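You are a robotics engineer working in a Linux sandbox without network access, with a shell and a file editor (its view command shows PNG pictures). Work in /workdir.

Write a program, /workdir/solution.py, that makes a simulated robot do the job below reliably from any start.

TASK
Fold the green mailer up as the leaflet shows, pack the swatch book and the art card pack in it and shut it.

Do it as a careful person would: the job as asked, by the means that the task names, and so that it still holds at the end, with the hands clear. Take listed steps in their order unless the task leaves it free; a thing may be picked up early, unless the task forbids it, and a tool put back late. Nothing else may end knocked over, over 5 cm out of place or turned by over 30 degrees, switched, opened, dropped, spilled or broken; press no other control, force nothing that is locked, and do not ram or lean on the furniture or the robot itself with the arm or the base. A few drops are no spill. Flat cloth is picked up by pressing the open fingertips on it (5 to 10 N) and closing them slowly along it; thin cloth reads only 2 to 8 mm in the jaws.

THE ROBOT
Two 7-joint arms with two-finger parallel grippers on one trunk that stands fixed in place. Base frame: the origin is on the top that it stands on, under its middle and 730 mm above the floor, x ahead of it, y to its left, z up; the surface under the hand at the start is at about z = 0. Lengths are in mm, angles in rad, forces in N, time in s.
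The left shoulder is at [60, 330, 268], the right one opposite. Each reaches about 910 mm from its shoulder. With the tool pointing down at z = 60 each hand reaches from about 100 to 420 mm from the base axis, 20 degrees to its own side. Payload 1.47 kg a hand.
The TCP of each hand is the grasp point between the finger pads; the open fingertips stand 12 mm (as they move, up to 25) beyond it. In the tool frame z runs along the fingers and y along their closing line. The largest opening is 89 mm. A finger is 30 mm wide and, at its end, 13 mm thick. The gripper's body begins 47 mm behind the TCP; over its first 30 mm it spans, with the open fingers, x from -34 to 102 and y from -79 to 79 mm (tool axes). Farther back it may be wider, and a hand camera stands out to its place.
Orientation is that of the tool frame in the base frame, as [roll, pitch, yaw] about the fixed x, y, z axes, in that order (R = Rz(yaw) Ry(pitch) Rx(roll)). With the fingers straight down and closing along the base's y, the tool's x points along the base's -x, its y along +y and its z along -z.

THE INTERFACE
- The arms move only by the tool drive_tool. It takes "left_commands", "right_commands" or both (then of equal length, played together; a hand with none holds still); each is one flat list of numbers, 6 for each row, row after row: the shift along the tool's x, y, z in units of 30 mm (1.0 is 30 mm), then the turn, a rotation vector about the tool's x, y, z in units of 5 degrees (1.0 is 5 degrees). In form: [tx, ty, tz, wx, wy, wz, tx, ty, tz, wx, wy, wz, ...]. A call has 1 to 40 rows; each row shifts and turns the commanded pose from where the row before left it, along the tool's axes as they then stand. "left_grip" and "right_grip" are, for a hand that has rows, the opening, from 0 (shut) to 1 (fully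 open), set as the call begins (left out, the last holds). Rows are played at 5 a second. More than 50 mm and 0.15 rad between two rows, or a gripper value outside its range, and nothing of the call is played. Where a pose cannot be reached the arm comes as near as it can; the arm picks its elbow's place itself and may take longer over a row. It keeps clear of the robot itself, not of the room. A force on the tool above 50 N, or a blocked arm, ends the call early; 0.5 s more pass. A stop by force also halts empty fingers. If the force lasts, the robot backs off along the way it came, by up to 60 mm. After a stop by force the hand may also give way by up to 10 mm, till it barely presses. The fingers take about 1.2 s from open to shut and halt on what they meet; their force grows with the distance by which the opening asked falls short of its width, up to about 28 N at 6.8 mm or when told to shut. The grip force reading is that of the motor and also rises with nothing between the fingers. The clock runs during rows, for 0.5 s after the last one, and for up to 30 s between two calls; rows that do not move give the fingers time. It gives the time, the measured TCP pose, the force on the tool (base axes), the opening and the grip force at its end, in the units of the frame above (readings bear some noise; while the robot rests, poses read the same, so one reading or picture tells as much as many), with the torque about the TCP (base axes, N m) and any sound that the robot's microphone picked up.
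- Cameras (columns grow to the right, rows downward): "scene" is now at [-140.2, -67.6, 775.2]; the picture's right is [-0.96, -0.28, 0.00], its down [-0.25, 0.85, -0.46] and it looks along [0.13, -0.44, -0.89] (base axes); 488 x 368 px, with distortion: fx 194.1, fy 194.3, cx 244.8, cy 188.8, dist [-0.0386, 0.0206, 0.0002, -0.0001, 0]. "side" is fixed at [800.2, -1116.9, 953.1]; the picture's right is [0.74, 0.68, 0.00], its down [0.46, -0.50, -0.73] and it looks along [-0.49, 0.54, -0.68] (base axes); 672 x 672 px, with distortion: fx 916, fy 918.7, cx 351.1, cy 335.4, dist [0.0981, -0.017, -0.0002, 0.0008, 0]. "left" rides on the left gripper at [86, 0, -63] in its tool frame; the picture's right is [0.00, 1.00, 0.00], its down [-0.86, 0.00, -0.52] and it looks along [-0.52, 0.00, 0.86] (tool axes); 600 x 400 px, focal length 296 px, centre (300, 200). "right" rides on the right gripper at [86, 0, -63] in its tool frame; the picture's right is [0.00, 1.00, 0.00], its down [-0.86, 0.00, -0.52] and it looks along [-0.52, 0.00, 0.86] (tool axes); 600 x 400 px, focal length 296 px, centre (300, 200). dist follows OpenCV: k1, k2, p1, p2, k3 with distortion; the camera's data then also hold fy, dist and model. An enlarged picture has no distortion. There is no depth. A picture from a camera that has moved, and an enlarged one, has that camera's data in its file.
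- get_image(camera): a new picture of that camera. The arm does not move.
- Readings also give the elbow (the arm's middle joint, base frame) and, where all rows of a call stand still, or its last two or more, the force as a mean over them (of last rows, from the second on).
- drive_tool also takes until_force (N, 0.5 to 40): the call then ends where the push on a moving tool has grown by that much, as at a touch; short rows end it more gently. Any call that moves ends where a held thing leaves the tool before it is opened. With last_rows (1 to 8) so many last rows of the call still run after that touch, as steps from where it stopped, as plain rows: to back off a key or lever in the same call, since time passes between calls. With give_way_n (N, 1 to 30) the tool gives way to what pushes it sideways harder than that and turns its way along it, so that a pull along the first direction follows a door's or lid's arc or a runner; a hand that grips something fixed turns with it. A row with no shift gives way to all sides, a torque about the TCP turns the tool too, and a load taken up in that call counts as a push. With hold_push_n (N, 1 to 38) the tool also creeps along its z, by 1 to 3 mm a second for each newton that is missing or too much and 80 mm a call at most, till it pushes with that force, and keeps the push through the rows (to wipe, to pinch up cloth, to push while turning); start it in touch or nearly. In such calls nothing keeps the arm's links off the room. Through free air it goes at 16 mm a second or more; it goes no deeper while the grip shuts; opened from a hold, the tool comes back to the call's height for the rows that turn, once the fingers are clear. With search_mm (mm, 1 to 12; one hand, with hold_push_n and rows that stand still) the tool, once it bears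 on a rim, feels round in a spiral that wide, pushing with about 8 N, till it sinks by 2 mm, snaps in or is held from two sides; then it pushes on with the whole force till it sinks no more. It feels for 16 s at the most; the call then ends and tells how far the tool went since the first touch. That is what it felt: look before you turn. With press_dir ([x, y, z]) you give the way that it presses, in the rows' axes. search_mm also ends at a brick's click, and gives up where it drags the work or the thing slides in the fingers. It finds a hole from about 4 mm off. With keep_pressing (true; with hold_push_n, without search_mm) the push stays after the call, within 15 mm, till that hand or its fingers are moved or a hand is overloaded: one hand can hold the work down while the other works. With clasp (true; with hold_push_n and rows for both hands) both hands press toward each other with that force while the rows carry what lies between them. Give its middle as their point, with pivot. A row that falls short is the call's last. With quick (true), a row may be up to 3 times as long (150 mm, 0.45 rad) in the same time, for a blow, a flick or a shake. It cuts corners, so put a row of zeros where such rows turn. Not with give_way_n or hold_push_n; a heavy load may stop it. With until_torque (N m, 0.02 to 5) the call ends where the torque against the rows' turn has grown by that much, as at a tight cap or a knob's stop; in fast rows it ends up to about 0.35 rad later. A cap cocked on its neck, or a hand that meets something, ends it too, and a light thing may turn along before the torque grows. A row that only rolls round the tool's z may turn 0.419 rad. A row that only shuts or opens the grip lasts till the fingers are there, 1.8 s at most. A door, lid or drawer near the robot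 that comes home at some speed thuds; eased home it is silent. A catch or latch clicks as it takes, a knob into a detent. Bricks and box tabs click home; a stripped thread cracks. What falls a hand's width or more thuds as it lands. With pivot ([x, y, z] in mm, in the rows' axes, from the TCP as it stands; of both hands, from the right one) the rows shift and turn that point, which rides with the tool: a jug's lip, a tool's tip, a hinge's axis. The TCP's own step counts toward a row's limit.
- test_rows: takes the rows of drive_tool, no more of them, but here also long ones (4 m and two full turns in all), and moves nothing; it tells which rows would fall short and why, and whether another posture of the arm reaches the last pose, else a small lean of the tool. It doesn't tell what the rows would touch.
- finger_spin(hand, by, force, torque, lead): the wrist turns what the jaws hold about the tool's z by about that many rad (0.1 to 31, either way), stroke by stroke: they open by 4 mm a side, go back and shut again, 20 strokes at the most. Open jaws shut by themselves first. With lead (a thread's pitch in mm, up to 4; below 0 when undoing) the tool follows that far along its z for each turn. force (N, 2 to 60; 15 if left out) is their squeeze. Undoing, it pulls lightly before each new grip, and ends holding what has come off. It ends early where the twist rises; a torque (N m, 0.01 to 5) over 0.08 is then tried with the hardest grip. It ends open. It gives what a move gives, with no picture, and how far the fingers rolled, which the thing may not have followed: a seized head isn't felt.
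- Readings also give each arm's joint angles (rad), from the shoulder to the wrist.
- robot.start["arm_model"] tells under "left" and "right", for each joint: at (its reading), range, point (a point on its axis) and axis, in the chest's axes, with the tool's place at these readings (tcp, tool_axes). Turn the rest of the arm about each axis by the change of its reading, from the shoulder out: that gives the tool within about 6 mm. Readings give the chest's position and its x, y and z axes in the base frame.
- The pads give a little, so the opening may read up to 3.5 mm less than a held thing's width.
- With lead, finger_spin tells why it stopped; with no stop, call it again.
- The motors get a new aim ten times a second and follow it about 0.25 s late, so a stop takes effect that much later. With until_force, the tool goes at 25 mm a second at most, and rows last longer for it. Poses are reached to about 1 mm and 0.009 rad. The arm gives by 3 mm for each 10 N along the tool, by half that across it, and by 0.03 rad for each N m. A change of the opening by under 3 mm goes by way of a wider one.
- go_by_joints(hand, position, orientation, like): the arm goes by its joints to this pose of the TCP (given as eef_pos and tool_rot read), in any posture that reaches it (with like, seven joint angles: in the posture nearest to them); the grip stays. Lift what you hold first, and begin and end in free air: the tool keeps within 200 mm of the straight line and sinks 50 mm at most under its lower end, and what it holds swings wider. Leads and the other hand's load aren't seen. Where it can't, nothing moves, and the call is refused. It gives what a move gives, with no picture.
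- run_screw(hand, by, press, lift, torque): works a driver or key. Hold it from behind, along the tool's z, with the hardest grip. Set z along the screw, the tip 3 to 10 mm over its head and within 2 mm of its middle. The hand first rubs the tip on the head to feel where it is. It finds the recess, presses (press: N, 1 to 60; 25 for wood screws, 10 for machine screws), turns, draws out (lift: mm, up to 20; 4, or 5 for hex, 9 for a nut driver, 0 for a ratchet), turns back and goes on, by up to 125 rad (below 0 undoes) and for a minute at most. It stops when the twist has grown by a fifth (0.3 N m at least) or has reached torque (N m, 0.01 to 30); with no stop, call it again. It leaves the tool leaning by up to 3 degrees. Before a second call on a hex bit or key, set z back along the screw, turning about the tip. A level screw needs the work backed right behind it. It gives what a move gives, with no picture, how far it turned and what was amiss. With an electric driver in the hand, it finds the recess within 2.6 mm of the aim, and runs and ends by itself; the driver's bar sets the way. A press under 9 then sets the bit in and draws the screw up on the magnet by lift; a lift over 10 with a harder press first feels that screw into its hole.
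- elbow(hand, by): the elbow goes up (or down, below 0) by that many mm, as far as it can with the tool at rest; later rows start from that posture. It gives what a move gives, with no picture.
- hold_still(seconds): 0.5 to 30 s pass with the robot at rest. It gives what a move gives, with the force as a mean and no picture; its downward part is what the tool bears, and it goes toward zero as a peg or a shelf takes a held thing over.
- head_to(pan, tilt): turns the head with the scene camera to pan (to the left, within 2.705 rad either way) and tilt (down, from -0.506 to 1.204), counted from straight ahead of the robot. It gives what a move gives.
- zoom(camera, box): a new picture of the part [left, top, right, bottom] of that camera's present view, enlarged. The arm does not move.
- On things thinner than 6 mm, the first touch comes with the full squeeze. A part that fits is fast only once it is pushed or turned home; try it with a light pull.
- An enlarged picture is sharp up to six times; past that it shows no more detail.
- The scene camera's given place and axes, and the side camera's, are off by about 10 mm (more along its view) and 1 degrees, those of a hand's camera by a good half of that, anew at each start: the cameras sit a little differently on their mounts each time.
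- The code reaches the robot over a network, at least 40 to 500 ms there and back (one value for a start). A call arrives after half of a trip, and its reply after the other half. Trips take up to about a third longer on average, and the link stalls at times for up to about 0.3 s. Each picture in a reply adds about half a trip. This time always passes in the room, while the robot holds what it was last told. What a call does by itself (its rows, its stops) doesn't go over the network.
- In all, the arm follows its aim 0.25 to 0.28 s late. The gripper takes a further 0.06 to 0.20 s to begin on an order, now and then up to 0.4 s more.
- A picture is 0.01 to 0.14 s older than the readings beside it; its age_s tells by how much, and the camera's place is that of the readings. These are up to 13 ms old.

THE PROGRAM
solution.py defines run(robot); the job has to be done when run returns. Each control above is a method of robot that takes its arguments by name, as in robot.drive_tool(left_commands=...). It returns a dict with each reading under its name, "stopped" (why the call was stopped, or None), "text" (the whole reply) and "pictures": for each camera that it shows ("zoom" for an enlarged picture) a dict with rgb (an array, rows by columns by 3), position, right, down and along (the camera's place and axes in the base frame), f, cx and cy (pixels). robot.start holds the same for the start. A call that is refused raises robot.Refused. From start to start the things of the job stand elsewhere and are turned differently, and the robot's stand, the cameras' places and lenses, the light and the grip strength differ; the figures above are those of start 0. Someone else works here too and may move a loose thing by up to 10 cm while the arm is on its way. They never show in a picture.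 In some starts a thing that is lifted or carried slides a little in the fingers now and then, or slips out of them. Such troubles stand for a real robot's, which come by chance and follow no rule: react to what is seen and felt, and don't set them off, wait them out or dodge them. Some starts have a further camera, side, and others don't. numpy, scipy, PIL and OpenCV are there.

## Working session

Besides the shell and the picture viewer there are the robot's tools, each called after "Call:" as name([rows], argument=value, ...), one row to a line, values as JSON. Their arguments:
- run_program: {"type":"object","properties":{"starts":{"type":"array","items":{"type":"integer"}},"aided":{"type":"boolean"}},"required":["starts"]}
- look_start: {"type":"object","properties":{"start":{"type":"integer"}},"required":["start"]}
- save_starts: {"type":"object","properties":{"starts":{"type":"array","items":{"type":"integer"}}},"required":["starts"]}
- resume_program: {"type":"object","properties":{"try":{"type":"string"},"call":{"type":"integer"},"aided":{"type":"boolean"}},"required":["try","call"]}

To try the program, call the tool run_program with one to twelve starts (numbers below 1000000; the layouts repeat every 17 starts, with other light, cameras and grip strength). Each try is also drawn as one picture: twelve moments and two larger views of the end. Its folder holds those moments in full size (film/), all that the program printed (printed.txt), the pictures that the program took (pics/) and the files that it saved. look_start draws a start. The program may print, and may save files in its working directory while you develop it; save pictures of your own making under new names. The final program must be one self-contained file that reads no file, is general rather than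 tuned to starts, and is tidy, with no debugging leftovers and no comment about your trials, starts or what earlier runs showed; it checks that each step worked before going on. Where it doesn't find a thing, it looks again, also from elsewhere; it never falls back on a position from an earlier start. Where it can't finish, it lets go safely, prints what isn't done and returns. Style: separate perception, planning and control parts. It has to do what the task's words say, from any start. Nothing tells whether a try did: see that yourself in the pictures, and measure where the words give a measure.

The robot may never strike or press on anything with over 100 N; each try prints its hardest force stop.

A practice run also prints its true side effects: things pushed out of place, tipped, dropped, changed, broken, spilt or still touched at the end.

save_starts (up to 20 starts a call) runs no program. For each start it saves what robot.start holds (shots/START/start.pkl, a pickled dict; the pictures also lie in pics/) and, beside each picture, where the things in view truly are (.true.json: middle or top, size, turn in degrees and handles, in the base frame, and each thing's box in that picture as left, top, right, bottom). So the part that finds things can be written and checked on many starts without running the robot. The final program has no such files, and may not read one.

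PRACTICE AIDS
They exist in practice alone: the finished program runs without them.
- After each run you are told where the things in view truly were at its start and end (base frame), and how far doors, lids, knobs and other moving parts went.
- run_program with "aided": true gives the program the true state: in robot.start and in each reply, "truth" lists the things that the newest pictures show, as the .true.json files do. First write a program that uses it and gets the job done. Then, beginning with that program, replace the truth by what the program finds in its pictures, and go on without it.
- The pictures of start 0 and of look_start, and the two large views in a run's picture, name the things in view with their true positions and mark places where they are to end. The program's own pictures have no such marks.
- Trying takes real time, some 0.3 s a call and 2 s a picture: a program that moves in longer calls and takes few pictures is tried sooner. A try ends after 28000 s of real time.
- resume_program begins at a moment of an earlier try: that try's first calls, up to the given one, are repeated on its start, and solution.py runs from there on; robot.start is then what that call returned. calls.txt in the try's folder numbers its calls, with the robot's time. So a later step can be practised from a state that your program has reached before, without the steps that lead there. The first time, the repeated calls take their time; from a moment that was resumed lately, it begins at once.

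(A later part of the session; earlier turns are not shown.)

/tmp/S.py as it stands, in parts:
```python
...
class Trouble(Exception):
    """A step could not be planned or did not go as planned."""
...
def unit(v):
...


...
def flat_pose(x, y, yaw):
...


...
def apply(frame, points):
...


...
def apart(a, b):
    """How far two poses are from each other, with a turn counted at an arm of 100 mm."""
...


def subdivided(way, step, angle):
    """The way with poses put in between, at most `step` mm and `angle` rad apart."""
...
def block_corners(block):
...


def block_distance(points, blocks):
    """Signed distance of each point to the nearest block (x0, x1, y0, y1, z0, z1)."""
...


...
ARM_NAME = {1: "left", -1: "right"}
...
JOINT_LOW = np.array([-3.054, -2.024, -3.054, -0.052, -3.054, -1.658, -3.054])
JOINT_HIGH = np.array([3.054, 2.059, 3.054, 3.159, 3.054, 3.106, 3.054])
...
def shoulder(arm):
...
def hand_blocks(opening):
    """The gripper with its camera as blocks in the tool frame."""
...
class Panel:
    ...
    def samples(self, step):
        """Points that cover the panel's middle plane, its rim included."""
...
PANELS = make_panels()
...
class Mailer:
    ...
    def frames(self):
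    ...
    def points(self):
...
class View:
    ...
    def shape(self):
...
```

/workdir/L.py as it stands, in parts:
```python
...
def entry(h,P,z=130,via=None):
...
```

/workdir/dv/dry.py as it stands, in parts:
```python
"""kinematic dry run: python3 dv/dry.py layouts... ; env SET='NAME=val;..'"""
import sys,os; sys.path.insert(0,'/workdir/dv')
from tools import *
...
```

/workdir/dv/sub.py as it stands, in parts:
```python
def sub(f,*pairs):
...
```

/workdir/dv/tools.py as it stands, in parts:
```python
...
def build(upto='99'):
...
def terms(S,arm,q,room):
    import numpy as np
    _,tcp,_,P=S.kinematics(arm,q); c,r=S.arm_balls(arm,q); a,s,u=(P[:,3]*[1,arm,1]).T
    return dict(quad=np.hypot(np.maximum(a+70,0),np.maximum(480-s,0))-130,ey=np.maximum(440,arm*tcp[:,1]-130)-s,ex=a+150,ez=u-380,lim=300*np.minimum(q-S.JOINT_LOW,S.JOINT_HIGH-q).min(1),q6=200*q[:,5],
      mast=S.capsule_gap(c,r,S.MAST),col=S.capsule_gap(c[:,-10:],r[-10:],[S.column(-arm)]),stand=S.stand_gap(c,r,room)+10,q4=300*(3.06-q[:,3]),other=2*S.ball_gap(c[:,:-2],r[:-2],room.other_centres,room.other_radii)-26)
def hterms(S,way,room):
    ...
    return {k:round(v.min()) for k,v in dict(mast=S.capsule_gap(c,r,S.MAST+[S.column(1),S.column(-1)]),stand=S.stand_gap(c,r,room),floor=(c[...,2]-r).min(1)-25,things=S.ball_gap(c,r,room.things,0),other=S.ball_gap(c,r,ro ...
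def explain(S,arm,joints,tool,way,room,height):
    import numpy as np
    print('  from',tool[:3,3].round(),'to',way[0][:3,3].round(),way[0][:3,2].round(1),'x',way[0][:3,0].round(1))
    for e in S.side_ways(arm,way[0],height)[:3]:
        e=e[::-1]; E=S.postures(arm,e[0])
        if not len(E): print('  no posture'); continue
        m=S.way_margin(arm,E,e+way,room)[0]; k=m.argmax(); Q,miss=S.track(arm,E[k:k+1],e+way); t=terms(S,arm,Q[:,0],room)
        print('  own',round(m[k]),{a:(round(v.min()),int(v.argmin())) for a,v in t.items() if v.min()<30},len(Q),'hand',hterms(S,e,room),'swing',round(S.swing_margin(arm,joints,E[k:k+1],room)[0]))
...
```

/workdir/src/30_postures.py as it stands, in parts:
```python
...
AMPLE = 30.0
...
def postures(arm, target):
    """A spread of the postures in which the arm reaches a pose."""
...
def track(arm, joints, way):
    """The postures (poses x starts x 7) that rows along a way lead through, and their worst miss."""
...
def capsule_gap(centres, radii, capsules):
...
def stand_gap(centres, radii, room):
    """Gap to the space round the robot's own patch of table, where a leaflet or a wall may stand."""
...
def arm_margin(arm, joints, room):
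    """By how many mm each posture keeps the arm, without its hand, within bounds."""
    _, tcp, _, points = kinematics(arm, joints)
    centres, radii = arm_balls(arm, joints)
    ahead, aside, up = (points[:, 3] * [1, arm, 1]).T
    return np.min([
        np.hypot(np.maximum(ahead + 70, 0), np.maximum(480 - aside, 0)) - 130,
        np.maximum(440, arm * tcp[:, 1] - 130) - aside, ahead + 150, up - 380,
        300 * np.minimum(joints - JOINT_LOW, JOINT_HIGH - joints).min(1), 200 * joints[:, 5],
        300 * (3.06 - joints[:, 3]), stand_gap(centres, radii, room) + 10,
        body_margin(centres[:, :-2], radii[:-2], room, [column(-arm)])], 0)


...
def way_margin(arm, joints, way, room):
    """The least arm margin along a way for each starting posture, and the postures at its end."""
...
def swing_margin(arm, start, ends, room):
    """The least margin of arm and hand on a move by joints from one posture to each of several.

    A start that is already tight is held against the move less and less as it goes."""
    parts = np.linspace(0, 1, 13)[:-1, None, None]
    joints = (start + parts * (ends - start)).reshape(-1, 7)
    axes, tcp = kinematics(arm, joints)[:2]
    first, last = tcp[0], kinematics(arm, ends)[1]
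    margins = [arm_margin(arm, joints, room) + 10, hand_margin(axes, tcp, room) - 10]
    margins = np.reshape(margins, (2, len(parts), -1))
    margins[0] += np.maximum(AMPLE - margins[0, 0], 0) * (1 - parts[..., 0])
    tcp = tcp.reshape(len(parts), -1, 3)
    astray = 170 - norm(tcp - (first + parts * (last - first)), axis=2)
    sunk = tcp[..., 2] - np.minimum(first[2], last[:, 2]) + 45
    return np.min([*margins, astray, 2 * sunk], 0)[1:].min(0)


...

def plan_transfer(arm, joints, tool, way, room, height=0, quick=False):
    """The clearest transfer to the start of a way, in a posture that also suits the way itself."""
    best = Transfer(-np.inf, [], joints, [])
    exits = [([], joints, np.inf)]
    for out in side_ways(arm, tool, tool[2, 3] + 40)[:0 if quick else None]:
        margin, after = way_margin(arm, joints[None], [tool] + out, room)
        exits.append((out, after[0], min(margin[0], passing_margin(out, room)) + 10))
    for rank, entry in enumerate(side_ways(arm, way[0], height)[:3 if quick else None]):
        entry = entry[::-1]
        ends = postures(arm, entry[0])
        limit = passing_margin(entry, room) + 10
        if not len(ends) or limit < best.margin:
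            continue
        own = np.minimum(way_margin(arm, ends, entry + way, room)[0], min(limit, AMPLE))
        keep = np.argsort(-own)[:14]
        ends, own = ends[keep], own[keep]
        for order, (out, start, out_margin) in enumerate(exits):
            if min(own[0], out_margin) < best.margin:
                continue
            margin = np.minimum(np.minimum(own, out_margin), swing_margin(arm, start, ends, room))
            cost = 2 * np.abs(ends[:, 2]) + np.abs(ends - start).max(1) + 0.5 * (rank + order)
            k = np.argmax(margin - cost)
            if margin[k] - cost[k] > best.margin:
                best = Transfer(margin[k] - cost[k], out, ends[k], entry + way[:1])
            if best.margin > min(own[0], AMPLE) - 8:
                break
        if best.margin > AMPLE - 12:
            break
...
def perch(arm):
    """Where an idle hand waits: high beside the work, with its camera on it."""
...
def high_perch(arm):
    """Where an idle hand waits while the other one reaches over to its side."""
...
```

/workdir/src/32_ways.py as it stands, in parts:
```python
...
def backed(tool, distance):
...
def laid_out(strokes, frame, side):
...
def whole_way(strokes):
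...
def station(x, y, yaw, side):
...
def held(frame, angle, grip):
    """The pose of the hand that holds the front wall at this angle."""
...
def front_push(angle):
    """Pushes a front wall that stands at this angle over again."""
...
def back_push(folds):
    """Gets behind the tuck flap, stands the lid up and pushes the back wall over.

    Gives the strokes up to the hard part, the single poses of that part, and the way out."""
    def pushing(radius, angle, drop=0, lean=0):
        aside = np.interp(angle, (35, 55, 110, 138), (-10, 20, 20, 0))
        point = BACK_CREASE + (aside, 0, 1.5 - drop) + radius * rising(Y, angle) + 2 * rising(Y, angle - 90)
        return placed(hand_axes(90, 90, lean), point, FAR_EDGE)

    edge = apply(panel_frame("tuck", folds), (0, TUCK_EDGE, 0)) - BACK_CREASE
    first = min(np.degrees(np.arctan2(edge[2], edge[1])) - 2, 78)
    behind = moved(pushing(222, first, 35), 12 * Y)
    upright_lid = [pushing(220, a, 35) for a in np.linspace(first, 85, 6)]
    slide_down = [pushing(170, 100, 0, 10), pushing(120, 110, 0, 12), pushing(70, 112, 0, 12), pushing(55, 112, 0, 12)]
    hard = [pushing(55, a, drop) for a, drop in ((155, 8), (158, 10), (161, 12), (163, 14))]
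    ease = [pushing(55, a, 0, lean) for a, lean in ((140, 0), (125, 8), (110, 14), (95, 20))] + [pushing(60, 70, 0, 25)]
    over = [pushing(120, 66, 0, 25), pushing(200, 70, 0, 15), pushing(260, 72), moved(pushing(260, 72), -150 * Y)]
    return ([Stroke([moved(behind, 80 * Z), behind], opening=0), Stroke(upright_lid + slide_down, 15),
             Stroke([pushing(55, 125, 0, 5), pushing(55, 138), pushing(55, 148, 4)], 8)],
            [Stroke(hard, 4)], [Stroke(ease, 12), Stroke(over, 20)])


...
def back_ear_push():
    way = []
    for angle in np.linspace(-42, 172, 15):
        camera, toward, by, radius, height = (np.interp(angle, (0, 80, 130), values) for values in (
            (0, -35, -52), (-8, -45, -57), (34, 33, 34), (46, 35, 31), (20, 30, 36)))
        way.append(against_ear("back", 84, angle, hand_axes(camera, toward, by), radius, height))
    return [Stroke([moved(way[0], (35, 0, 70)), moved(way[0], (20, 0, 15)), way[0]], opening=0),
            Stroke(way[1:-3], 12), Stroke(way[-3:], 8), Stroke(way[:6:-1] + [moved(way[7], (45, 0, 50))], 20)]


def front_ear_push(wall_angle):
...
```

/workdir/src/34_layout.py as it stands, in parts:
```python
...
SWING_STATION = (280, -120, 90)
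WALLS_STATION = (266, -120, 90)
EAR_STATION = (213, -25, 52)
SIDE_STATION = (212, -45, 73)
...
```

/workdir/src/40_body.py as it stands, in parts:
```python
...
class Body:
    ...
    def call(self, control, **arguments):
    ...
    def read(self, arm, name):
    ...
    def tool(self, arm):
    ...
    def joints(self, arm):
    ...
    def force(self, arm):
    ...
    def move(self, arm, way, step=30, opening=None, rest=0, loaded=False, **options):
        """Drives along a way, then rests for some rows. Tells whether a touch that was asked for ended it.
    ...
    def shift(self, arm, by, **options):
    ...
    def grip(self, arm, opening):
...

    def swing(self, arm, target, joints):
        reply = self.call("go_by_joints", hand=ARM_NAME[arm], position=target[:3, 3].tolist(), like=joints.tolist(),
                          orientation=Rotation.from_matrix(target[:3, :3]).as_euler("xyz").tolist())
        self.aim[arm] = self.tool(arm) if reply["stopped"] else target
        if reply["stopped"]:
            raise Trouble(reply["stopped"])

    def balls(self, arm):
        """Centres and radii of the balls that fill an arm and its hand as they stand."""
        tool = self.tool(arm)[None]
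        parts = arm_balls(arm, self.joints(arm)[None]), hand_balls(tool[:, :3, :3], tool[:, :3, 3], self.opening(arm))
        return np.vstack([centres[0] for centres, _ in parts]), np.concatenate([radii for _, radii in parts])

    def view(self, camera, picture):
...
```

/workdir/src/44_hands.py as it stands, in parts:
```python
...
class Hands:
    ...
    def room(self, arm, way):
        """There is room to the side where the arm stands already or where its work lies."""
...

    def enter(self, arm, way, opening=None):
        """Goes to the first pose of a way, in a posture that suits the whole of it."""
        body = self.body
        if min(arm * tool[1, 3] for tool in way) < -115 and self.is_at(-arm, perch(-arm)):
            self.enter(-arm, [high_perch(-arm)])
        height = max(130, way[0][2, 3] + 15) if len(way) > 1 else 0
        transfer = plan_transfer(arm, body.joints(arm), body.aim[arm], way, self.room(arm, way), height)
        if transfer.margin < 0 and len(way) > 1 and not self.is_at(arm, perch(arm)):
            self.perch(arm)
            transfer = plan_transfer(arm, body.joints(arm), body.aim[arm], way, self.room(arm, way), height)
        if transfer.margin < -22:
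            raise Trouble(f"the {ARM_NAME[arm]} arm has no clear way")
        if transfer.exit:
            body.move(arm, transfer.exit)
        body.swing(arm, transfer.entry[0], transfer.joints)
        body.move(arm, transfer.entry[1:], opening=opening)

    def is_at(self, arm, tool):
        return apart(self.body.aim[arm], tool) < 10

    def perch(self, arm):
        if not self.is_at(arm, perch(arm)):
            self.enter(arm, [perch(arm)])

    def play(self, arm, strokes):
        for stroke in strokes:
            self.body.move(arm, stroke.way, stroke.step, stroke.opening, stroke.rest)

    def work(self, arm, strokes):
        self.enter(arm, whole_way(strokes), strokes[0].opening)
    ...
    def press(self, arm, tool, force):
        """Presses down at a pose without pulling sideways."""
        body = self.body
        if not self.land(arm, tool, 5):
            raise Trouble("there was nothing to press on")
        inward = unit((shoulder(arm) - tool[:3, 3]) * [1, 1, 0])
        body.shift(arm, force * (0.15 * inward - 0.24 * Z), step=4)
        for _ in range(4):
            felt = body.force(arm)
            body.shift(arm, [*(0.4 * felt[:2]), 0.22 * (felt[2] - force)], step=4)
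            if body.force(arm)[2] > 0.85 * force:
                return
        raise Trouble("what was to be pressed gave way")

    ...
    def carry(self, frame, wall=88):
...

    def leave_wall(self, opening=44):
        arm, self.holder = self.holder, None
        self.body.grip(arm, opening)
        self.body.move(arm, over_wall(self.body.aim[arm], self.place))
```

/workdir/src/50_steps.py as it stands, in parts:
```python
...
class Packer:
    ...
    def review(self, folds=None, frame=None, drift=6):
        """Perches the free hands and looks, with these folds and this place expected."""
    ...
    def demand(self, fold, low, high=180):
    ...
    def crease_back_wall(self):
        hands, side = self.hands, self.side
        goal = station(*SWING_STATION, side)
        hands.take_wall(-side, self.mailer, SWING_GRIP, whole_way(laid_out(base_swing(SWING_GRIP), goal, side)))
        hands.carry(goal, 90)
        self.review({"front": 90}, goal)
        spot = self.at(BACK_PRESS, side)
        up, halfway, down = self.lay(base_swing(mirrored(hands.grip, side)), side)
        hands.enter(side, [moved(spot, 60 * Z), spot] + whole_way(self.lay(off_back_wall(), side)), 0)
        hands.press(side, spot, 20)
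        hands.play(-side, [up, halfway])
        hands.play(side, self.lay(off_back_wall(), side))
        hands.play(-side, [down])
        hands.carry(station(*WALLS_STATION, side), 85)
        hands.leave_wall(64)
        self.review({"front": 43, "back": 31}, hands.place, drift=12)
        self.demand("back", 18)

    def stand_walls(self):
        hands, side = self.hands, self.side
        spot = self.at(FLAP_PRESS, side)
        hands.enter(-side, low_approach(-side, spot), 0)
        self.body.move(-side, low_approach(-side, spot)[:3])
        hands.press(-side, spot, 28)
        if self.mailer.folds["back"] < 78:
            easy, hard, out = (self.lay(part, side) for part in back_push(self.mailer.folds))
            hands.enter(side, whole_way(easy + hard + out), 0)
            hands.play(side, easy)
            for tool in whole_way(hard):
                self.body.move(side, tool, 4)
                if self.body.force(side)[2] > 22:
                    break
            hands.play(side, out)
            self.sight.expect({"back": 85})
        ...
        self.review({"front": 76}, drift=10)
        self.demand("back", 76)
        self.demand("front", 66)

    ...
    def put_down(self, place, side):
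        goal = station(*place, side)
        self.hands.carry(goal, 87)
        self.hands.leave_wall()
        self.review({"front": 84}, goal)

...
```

```bash
cd /workdir; export OMP_NUM_THREADS=1 OPENBLAS_NUM_THREADS=1; python3 - <<'E'
import sys; sys.path.insert(0,'dv')
from sub import sub
sub('src/30_postures.py',('''    ahead, aside, up = (points[:, 3] * [1, arm, 1]).T
''','''    ahead, aside, up = (points[:, 3] * [1, arm, 1]).T
    folded = norm(centres[:, :2, None] - centres[:, None, 18:], axis=3) - radii[:2, None] - radii[18:]
'''),('''        300 * np.minimum(joints - JOINT_LOW, JOINT_HIGH - joints).min(1), 200 * joints[:, 5],
        300 * (3.06 - joints[:, 3]), stand_gap''','''        300 * np.minimum(joints - JOINT_LOW, JOINT_HIGH - joints).min(1) - 12, 200 * joints[:, 5],
        300 * (3.06 - joints[:, 3]), 1.5 * (folded.min((1, 2)) - 44), stand_gap'''),
('''def plan_transfer(arm, joints, tool, way, room, height=0, quick=False):
    """The clearest transfer to the start of a way, in a posture that also suits the way itself."""''','''def plan_transfer(arm, joints, tool, way, room, height, barred):
    """The clearest transfer to the start of a way, in a posture that also suits the way itself.

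    No move by joints ends near one of the `barred` poses."""
    wary = replace(room, other_radii=room.other_radii + 15)'''),
("tool[2, 3] + 40)[:0 if quick else None]","tool[2, 3] + 40)"),("height)[:3 if quick else None])","height))"),
("if not len(ends) or limit < best.margin:","if not len(ends) or limit < best.margin or any(apart(entry[0], pose) < 45 for pose in barred):"),
("swing_margin(arm, start, ends, room))","swing_margin(arm, start, ends, wary))"),
("    parts = np.linspace(0, 1, 13)[:-1, None, None]\n","    parts = np.linspace(0, 1, 13)[:, None, None]\n"),
("    margins[0] += np.maximum(AMPLE - margins[0, 0], 0) * (1 - parts[..., 0])\n","    margins += np.maximum(AMPLE - margins[:, :1], 0) * np.maximum(1 - 2 * parts[..., 0], 0)\n"))
sub('src/30_postures.py',("apart(entry[0], pose) < 45 for pose in barred","apart(entry[0], each) < 45 for each in barred"))
sub('dv/tools.py',("q4=300*(3.06-q[:,3]),","q4=300*(3.06-q[:,3]),own=1.5*((np.linalg.norm(c[:,:2,None]-c[:,None,18:],axis=3)-r[:2,None]-r[18:]).min((1,2))-44),"),("S.JOINT_HIGH-q).min(1),","S.JOINT_HIGH-q).min(1)-12,"),("def explain(S,arm,joints,tool,way,room,height):","def explain(S,arm,joints,tool,way,room,height,barred):"))
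s=open('src/44_hands.py').read()
i=s.index('    def enter('); j=s.index('    def is_at')
s=s[:i]+'''    def enter(self, arm, way, opening=None):
        """Goes to the first pose of a way, in a posture that suits the whole of it."""
        body, barred = self.body, []
        height = max(130, way[0][2, 3] + 15) if len(way) > 1 else 0
        for _ in range(5):
            if (barred or min(arm * tool[1, 3] for tool in way) < -100) and self.is_at(-arm, perch(-arm)):
                self.enter(-arm, [high_perch(-arm)])
            transfer = plan_transfer(arm, body.joints(arm), body.aim[arm], way, self.room(arm, way), height, barred)
            if transfer.margin < 0 and len(way) > 1 and not self.is_at(arm, perch(arm)):
                self.perch(arm)
            elif transfer.margin < -28:
                break
            elif self.make_transfer(arm, transfer, opening):
                return
            else:
                barred += [] if transfer.exit else transfer.entry[:1]
        raise Trouble(f"the {ARM_NAME[arm]} arm has no clear way")

    def make_transfer(self, arm, transfer, opening):
        """Tells whether the arm found its way."""
        if transfer.exit:
            self.body.move(arm, transfer.exit)
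        if not self.body.swing(arm, transfer.entry[0], transfer.joints):
            return False
        if opening is not None or apart(transfer.entry[0], transfer.entry[-1]) > 1:
            self.body.move(arm, transfer.entry[1:], opening=opening)
        return True

'''+s[j:]
s=s.replace("barred += [] if transfer.exit else transfer.entry[:1]","barred.append(transfer.entry[0])")
i=s.index('        inward = unit((shoulder'); j=s.index('        raise Trouble("what was to be pressed')
s=s[:i]+'''        inward = unit((shoulder(arm) - tool[:3, 3]) * [1, 1, 0])
        body.shift(arm, force * (0.08 * inward - 0.16 * Z), step=4)
        for _ in range(8):
            felt = body.force(arm)
            if felt[2] > 0.85 * force:
                return
            body.shift(arm, [*(0.25 * felt[:2]), -np.clip(0.16 * (force - felt[2]), 1, 2.2)], step=4)
'''+s[j:]
open('src/44_hands.py','w').write(s)
s=open('src/40_body.py').read()
i=s.index('    def swing('); j=s.index('    def balls')
s=s[:i]+'''    def swing(self, arm, target, joints):
        """Goes to a pose by the joints. Tells whether the arm found a way."""
        try:
            reply = self.call("go_by_joints", hand=ARM_NAME[arm], position=target[:3, 3].tolist(), like=joints.tolist(),
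                              orientation=Rotation.from_matrix(target[:3, :3]).as_euler("xyz").tolist())
        except Trouble:
            return False
        self.aim[arm] = self.tool(arm) if reply["stopped"] else target
        if reply["stopped"]:
            raise Trouble(reply["stopped"])
        return True

'''+s[j:]
open('src/40_body.py','w').write(s)
sub('src/50_steps.py',('''        hands.carry(station(*WALLS_STATION, side), 85)
        hands.leave_wall(64)
        self.review({"front": 43, "back": 31}, hands.place, drift=12)''','''        hands.leave_wall()
        self.review({"front": 43, "back": 31}, hands.place @ flat_pose(0, 16, 0), drift=10)'''),("self.body.force(side)[2] > 22","self.body.force(side)[2] > 33"),('self.demand("back", 76)','self.demand("back", 73)'),('folds["back"] < 78','folds["back"] < 76'))
sub('src/34_layout.py',("WALLS_STATION = (266, -120, 90)\n",""))
sub('src/44_hands.py',("def leave_wall(self, opening=44):","def leave_wall(self):"),("self.body.grip(arm, opening)\n        self.body.move(arm, over_wall","self.body.grip(arm, 44)\n        self.body.move(arm, over_wall"))
sub('src/32_ways.py',("((155, 8), (158, 10), (161, 12), (163, 14))","((152, 6), (155, 7), (157, 8), (159, 9))"))
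E
cat > /tmp/t.py <<'E'
import sys; sys.path.insert(0,'/workdir/dv')
from tools import *
import numpy as np
S=build('59')
f=dict.fromkeys(S.FOLDS,0.); f.update(back=86,front=120); P=S.Mailer(np.eye(4),f).frames()
pts=np.vstack([S.apply(P[n],S.PANELS[n].samples(5)) for n in('back','lid')])
print('front push vs lid',[round(S.block_distance(S.apply(S.inv(T),pts),S.hand_blocks(0)).min()) for T in S.whole_way(S.front_push(43))])
def best(arm,way):
    st=S.postures(arm,way[0])
    if not len(st): return -999,''
    m,_=S.way_margin(arm,st,way,S.BARE_ROOM); k=m.argmax(); Q,_=S.track(arm,st[k:k+1],way); t={a:v.min() for a,v in terms(S,arm,Q[:,0],S.BARE_ROOM).items()}
    P=np.array(S.subdivided(way,30,.2)); C=np.array([S.apply(T,np.vstack([S.block_corners(x) for x in S.hand_blocks(0)])) for T in P])
    t['leaf']=S.stand_gap(C,np.zeros(C.shape[1]),S.BARE_ROOM).min()+10; t['hmast']=S.capsule_gap(C,0,S.MAST).min()+5
    a=min(t,key=t.get); return round(t[a]),a
def one(p):
    F=S.flat_pose(*p); start=S.flat_pose(260,-120,90); G=S.HOLDING_GRIP
    h=best(-1,[S.backed(S.held(start,85,G),85),S.held(start,85,G),S.held(F,88,G),S.held(F,104,G),S.held(F,80,G),S.held(S.station(*S.SIDE_STATION,1),88,G)])
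    w=best(1,S.whole_way(S.laid_out(S.back_ear_push()+S.front_ear_push(80),F,1)))
    return p,h,w
from multiprocessing import Pool
L=Pool(2).map(one,[(x,y,a) for x in(213,225,237,250) for y in(-50,-25,0,25) for a in(52,60,68)])
for l in sorted(L,key=lambda l:-min(l[1][0],l[2][0]))[:14]: print(l)
print(one((222,-25,65)),one((213,-25,52)))
E
time python3 /tmp/t.py
```

```text
front push vs lid [96, 91, 41, 27, 17, 11, 4, 4, 11, 17, 27, 41, 64, 73]
((225, 25, 52), (-9, 'own'), (-3, 'leaf'))
((213, 25, 52), (-13, 'own'), (6, 'leaf'))
((225, 0, 52), (-13, 'lim'), (-3, 'leaf'))
((237, -25, 52), (-13, 'lim'), (-13, 'leaf'))
((237, 0, 52), (-9, 'own'), (-13, 'leaf'))
((237, 25, 52), (-9, 'own'), (-13, 'leaf'))
((213, 0, 52), (-19, 'lim'), (6, 'leaf'))
((225, -25, 52), (-20, 'lim'), (-3, 'leaf'))
((237, -50, 60), (-20, 'ex'), (-13, 'leaf'))
((250, -50, 52), (-12, 'lim'), (-23, 'leaf'))
((250, -50, 60), (-8, 'ex'), (-23, 'leaf'))
((250, -25, 52), (-6, 'own'), (-23, 'leaf'))
((250, -25, 60), (-1, 'own'), (-23, 'leaf'))
((250, 0, 52), (2, 'lim'), (-23, 'leaf'))
((222, -25, 65), (-11, 'own'), (-999, '')) ((213, -25, 52), (-25, 'own'), (6, 'leaf'))
real	0m10.483s
user	0m18.157s
sys	0m0.321s
```

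```bash
cd /workdir && ls && wc -l src/*.py dv/*.py
```

```text
L.py
dev.py
dv
ev.py
exp.py
lg
lib0.py
lib1.py
lib2.py
lib3.py
lib4.py
lib5.py
lib6.py
mk
model.py
mont.py
pics
pr
runs
s1.py
seq.py
shots
solution.py
src
start0
sw.py
t1.py
t2.py
t3.py
t4.py
t5.py
t6.py
t7.py
t8.py
tab.py
v
   120 src/00_geometry.py
   209 src/10_models.py
    91 src/20_views.py
   143 src/22_mailer_sight.py
   227 src/30_postures.py
   268 src/32_ways.py
   157 src/34_layout.py
   154 src/40_body.py
    31 src/42_sight.py
   147 src/44_hands.py
   295 src/50_steps.py
   103 dv/aided.py
    63 dv/dry.py
    17 dv/job_reach.py
    21 dv/job_survey.py
    27 dv/reach.py
     5 dv/res.py
     6 dv/sub.py
    74 dv/tools.py
  2158 total
```

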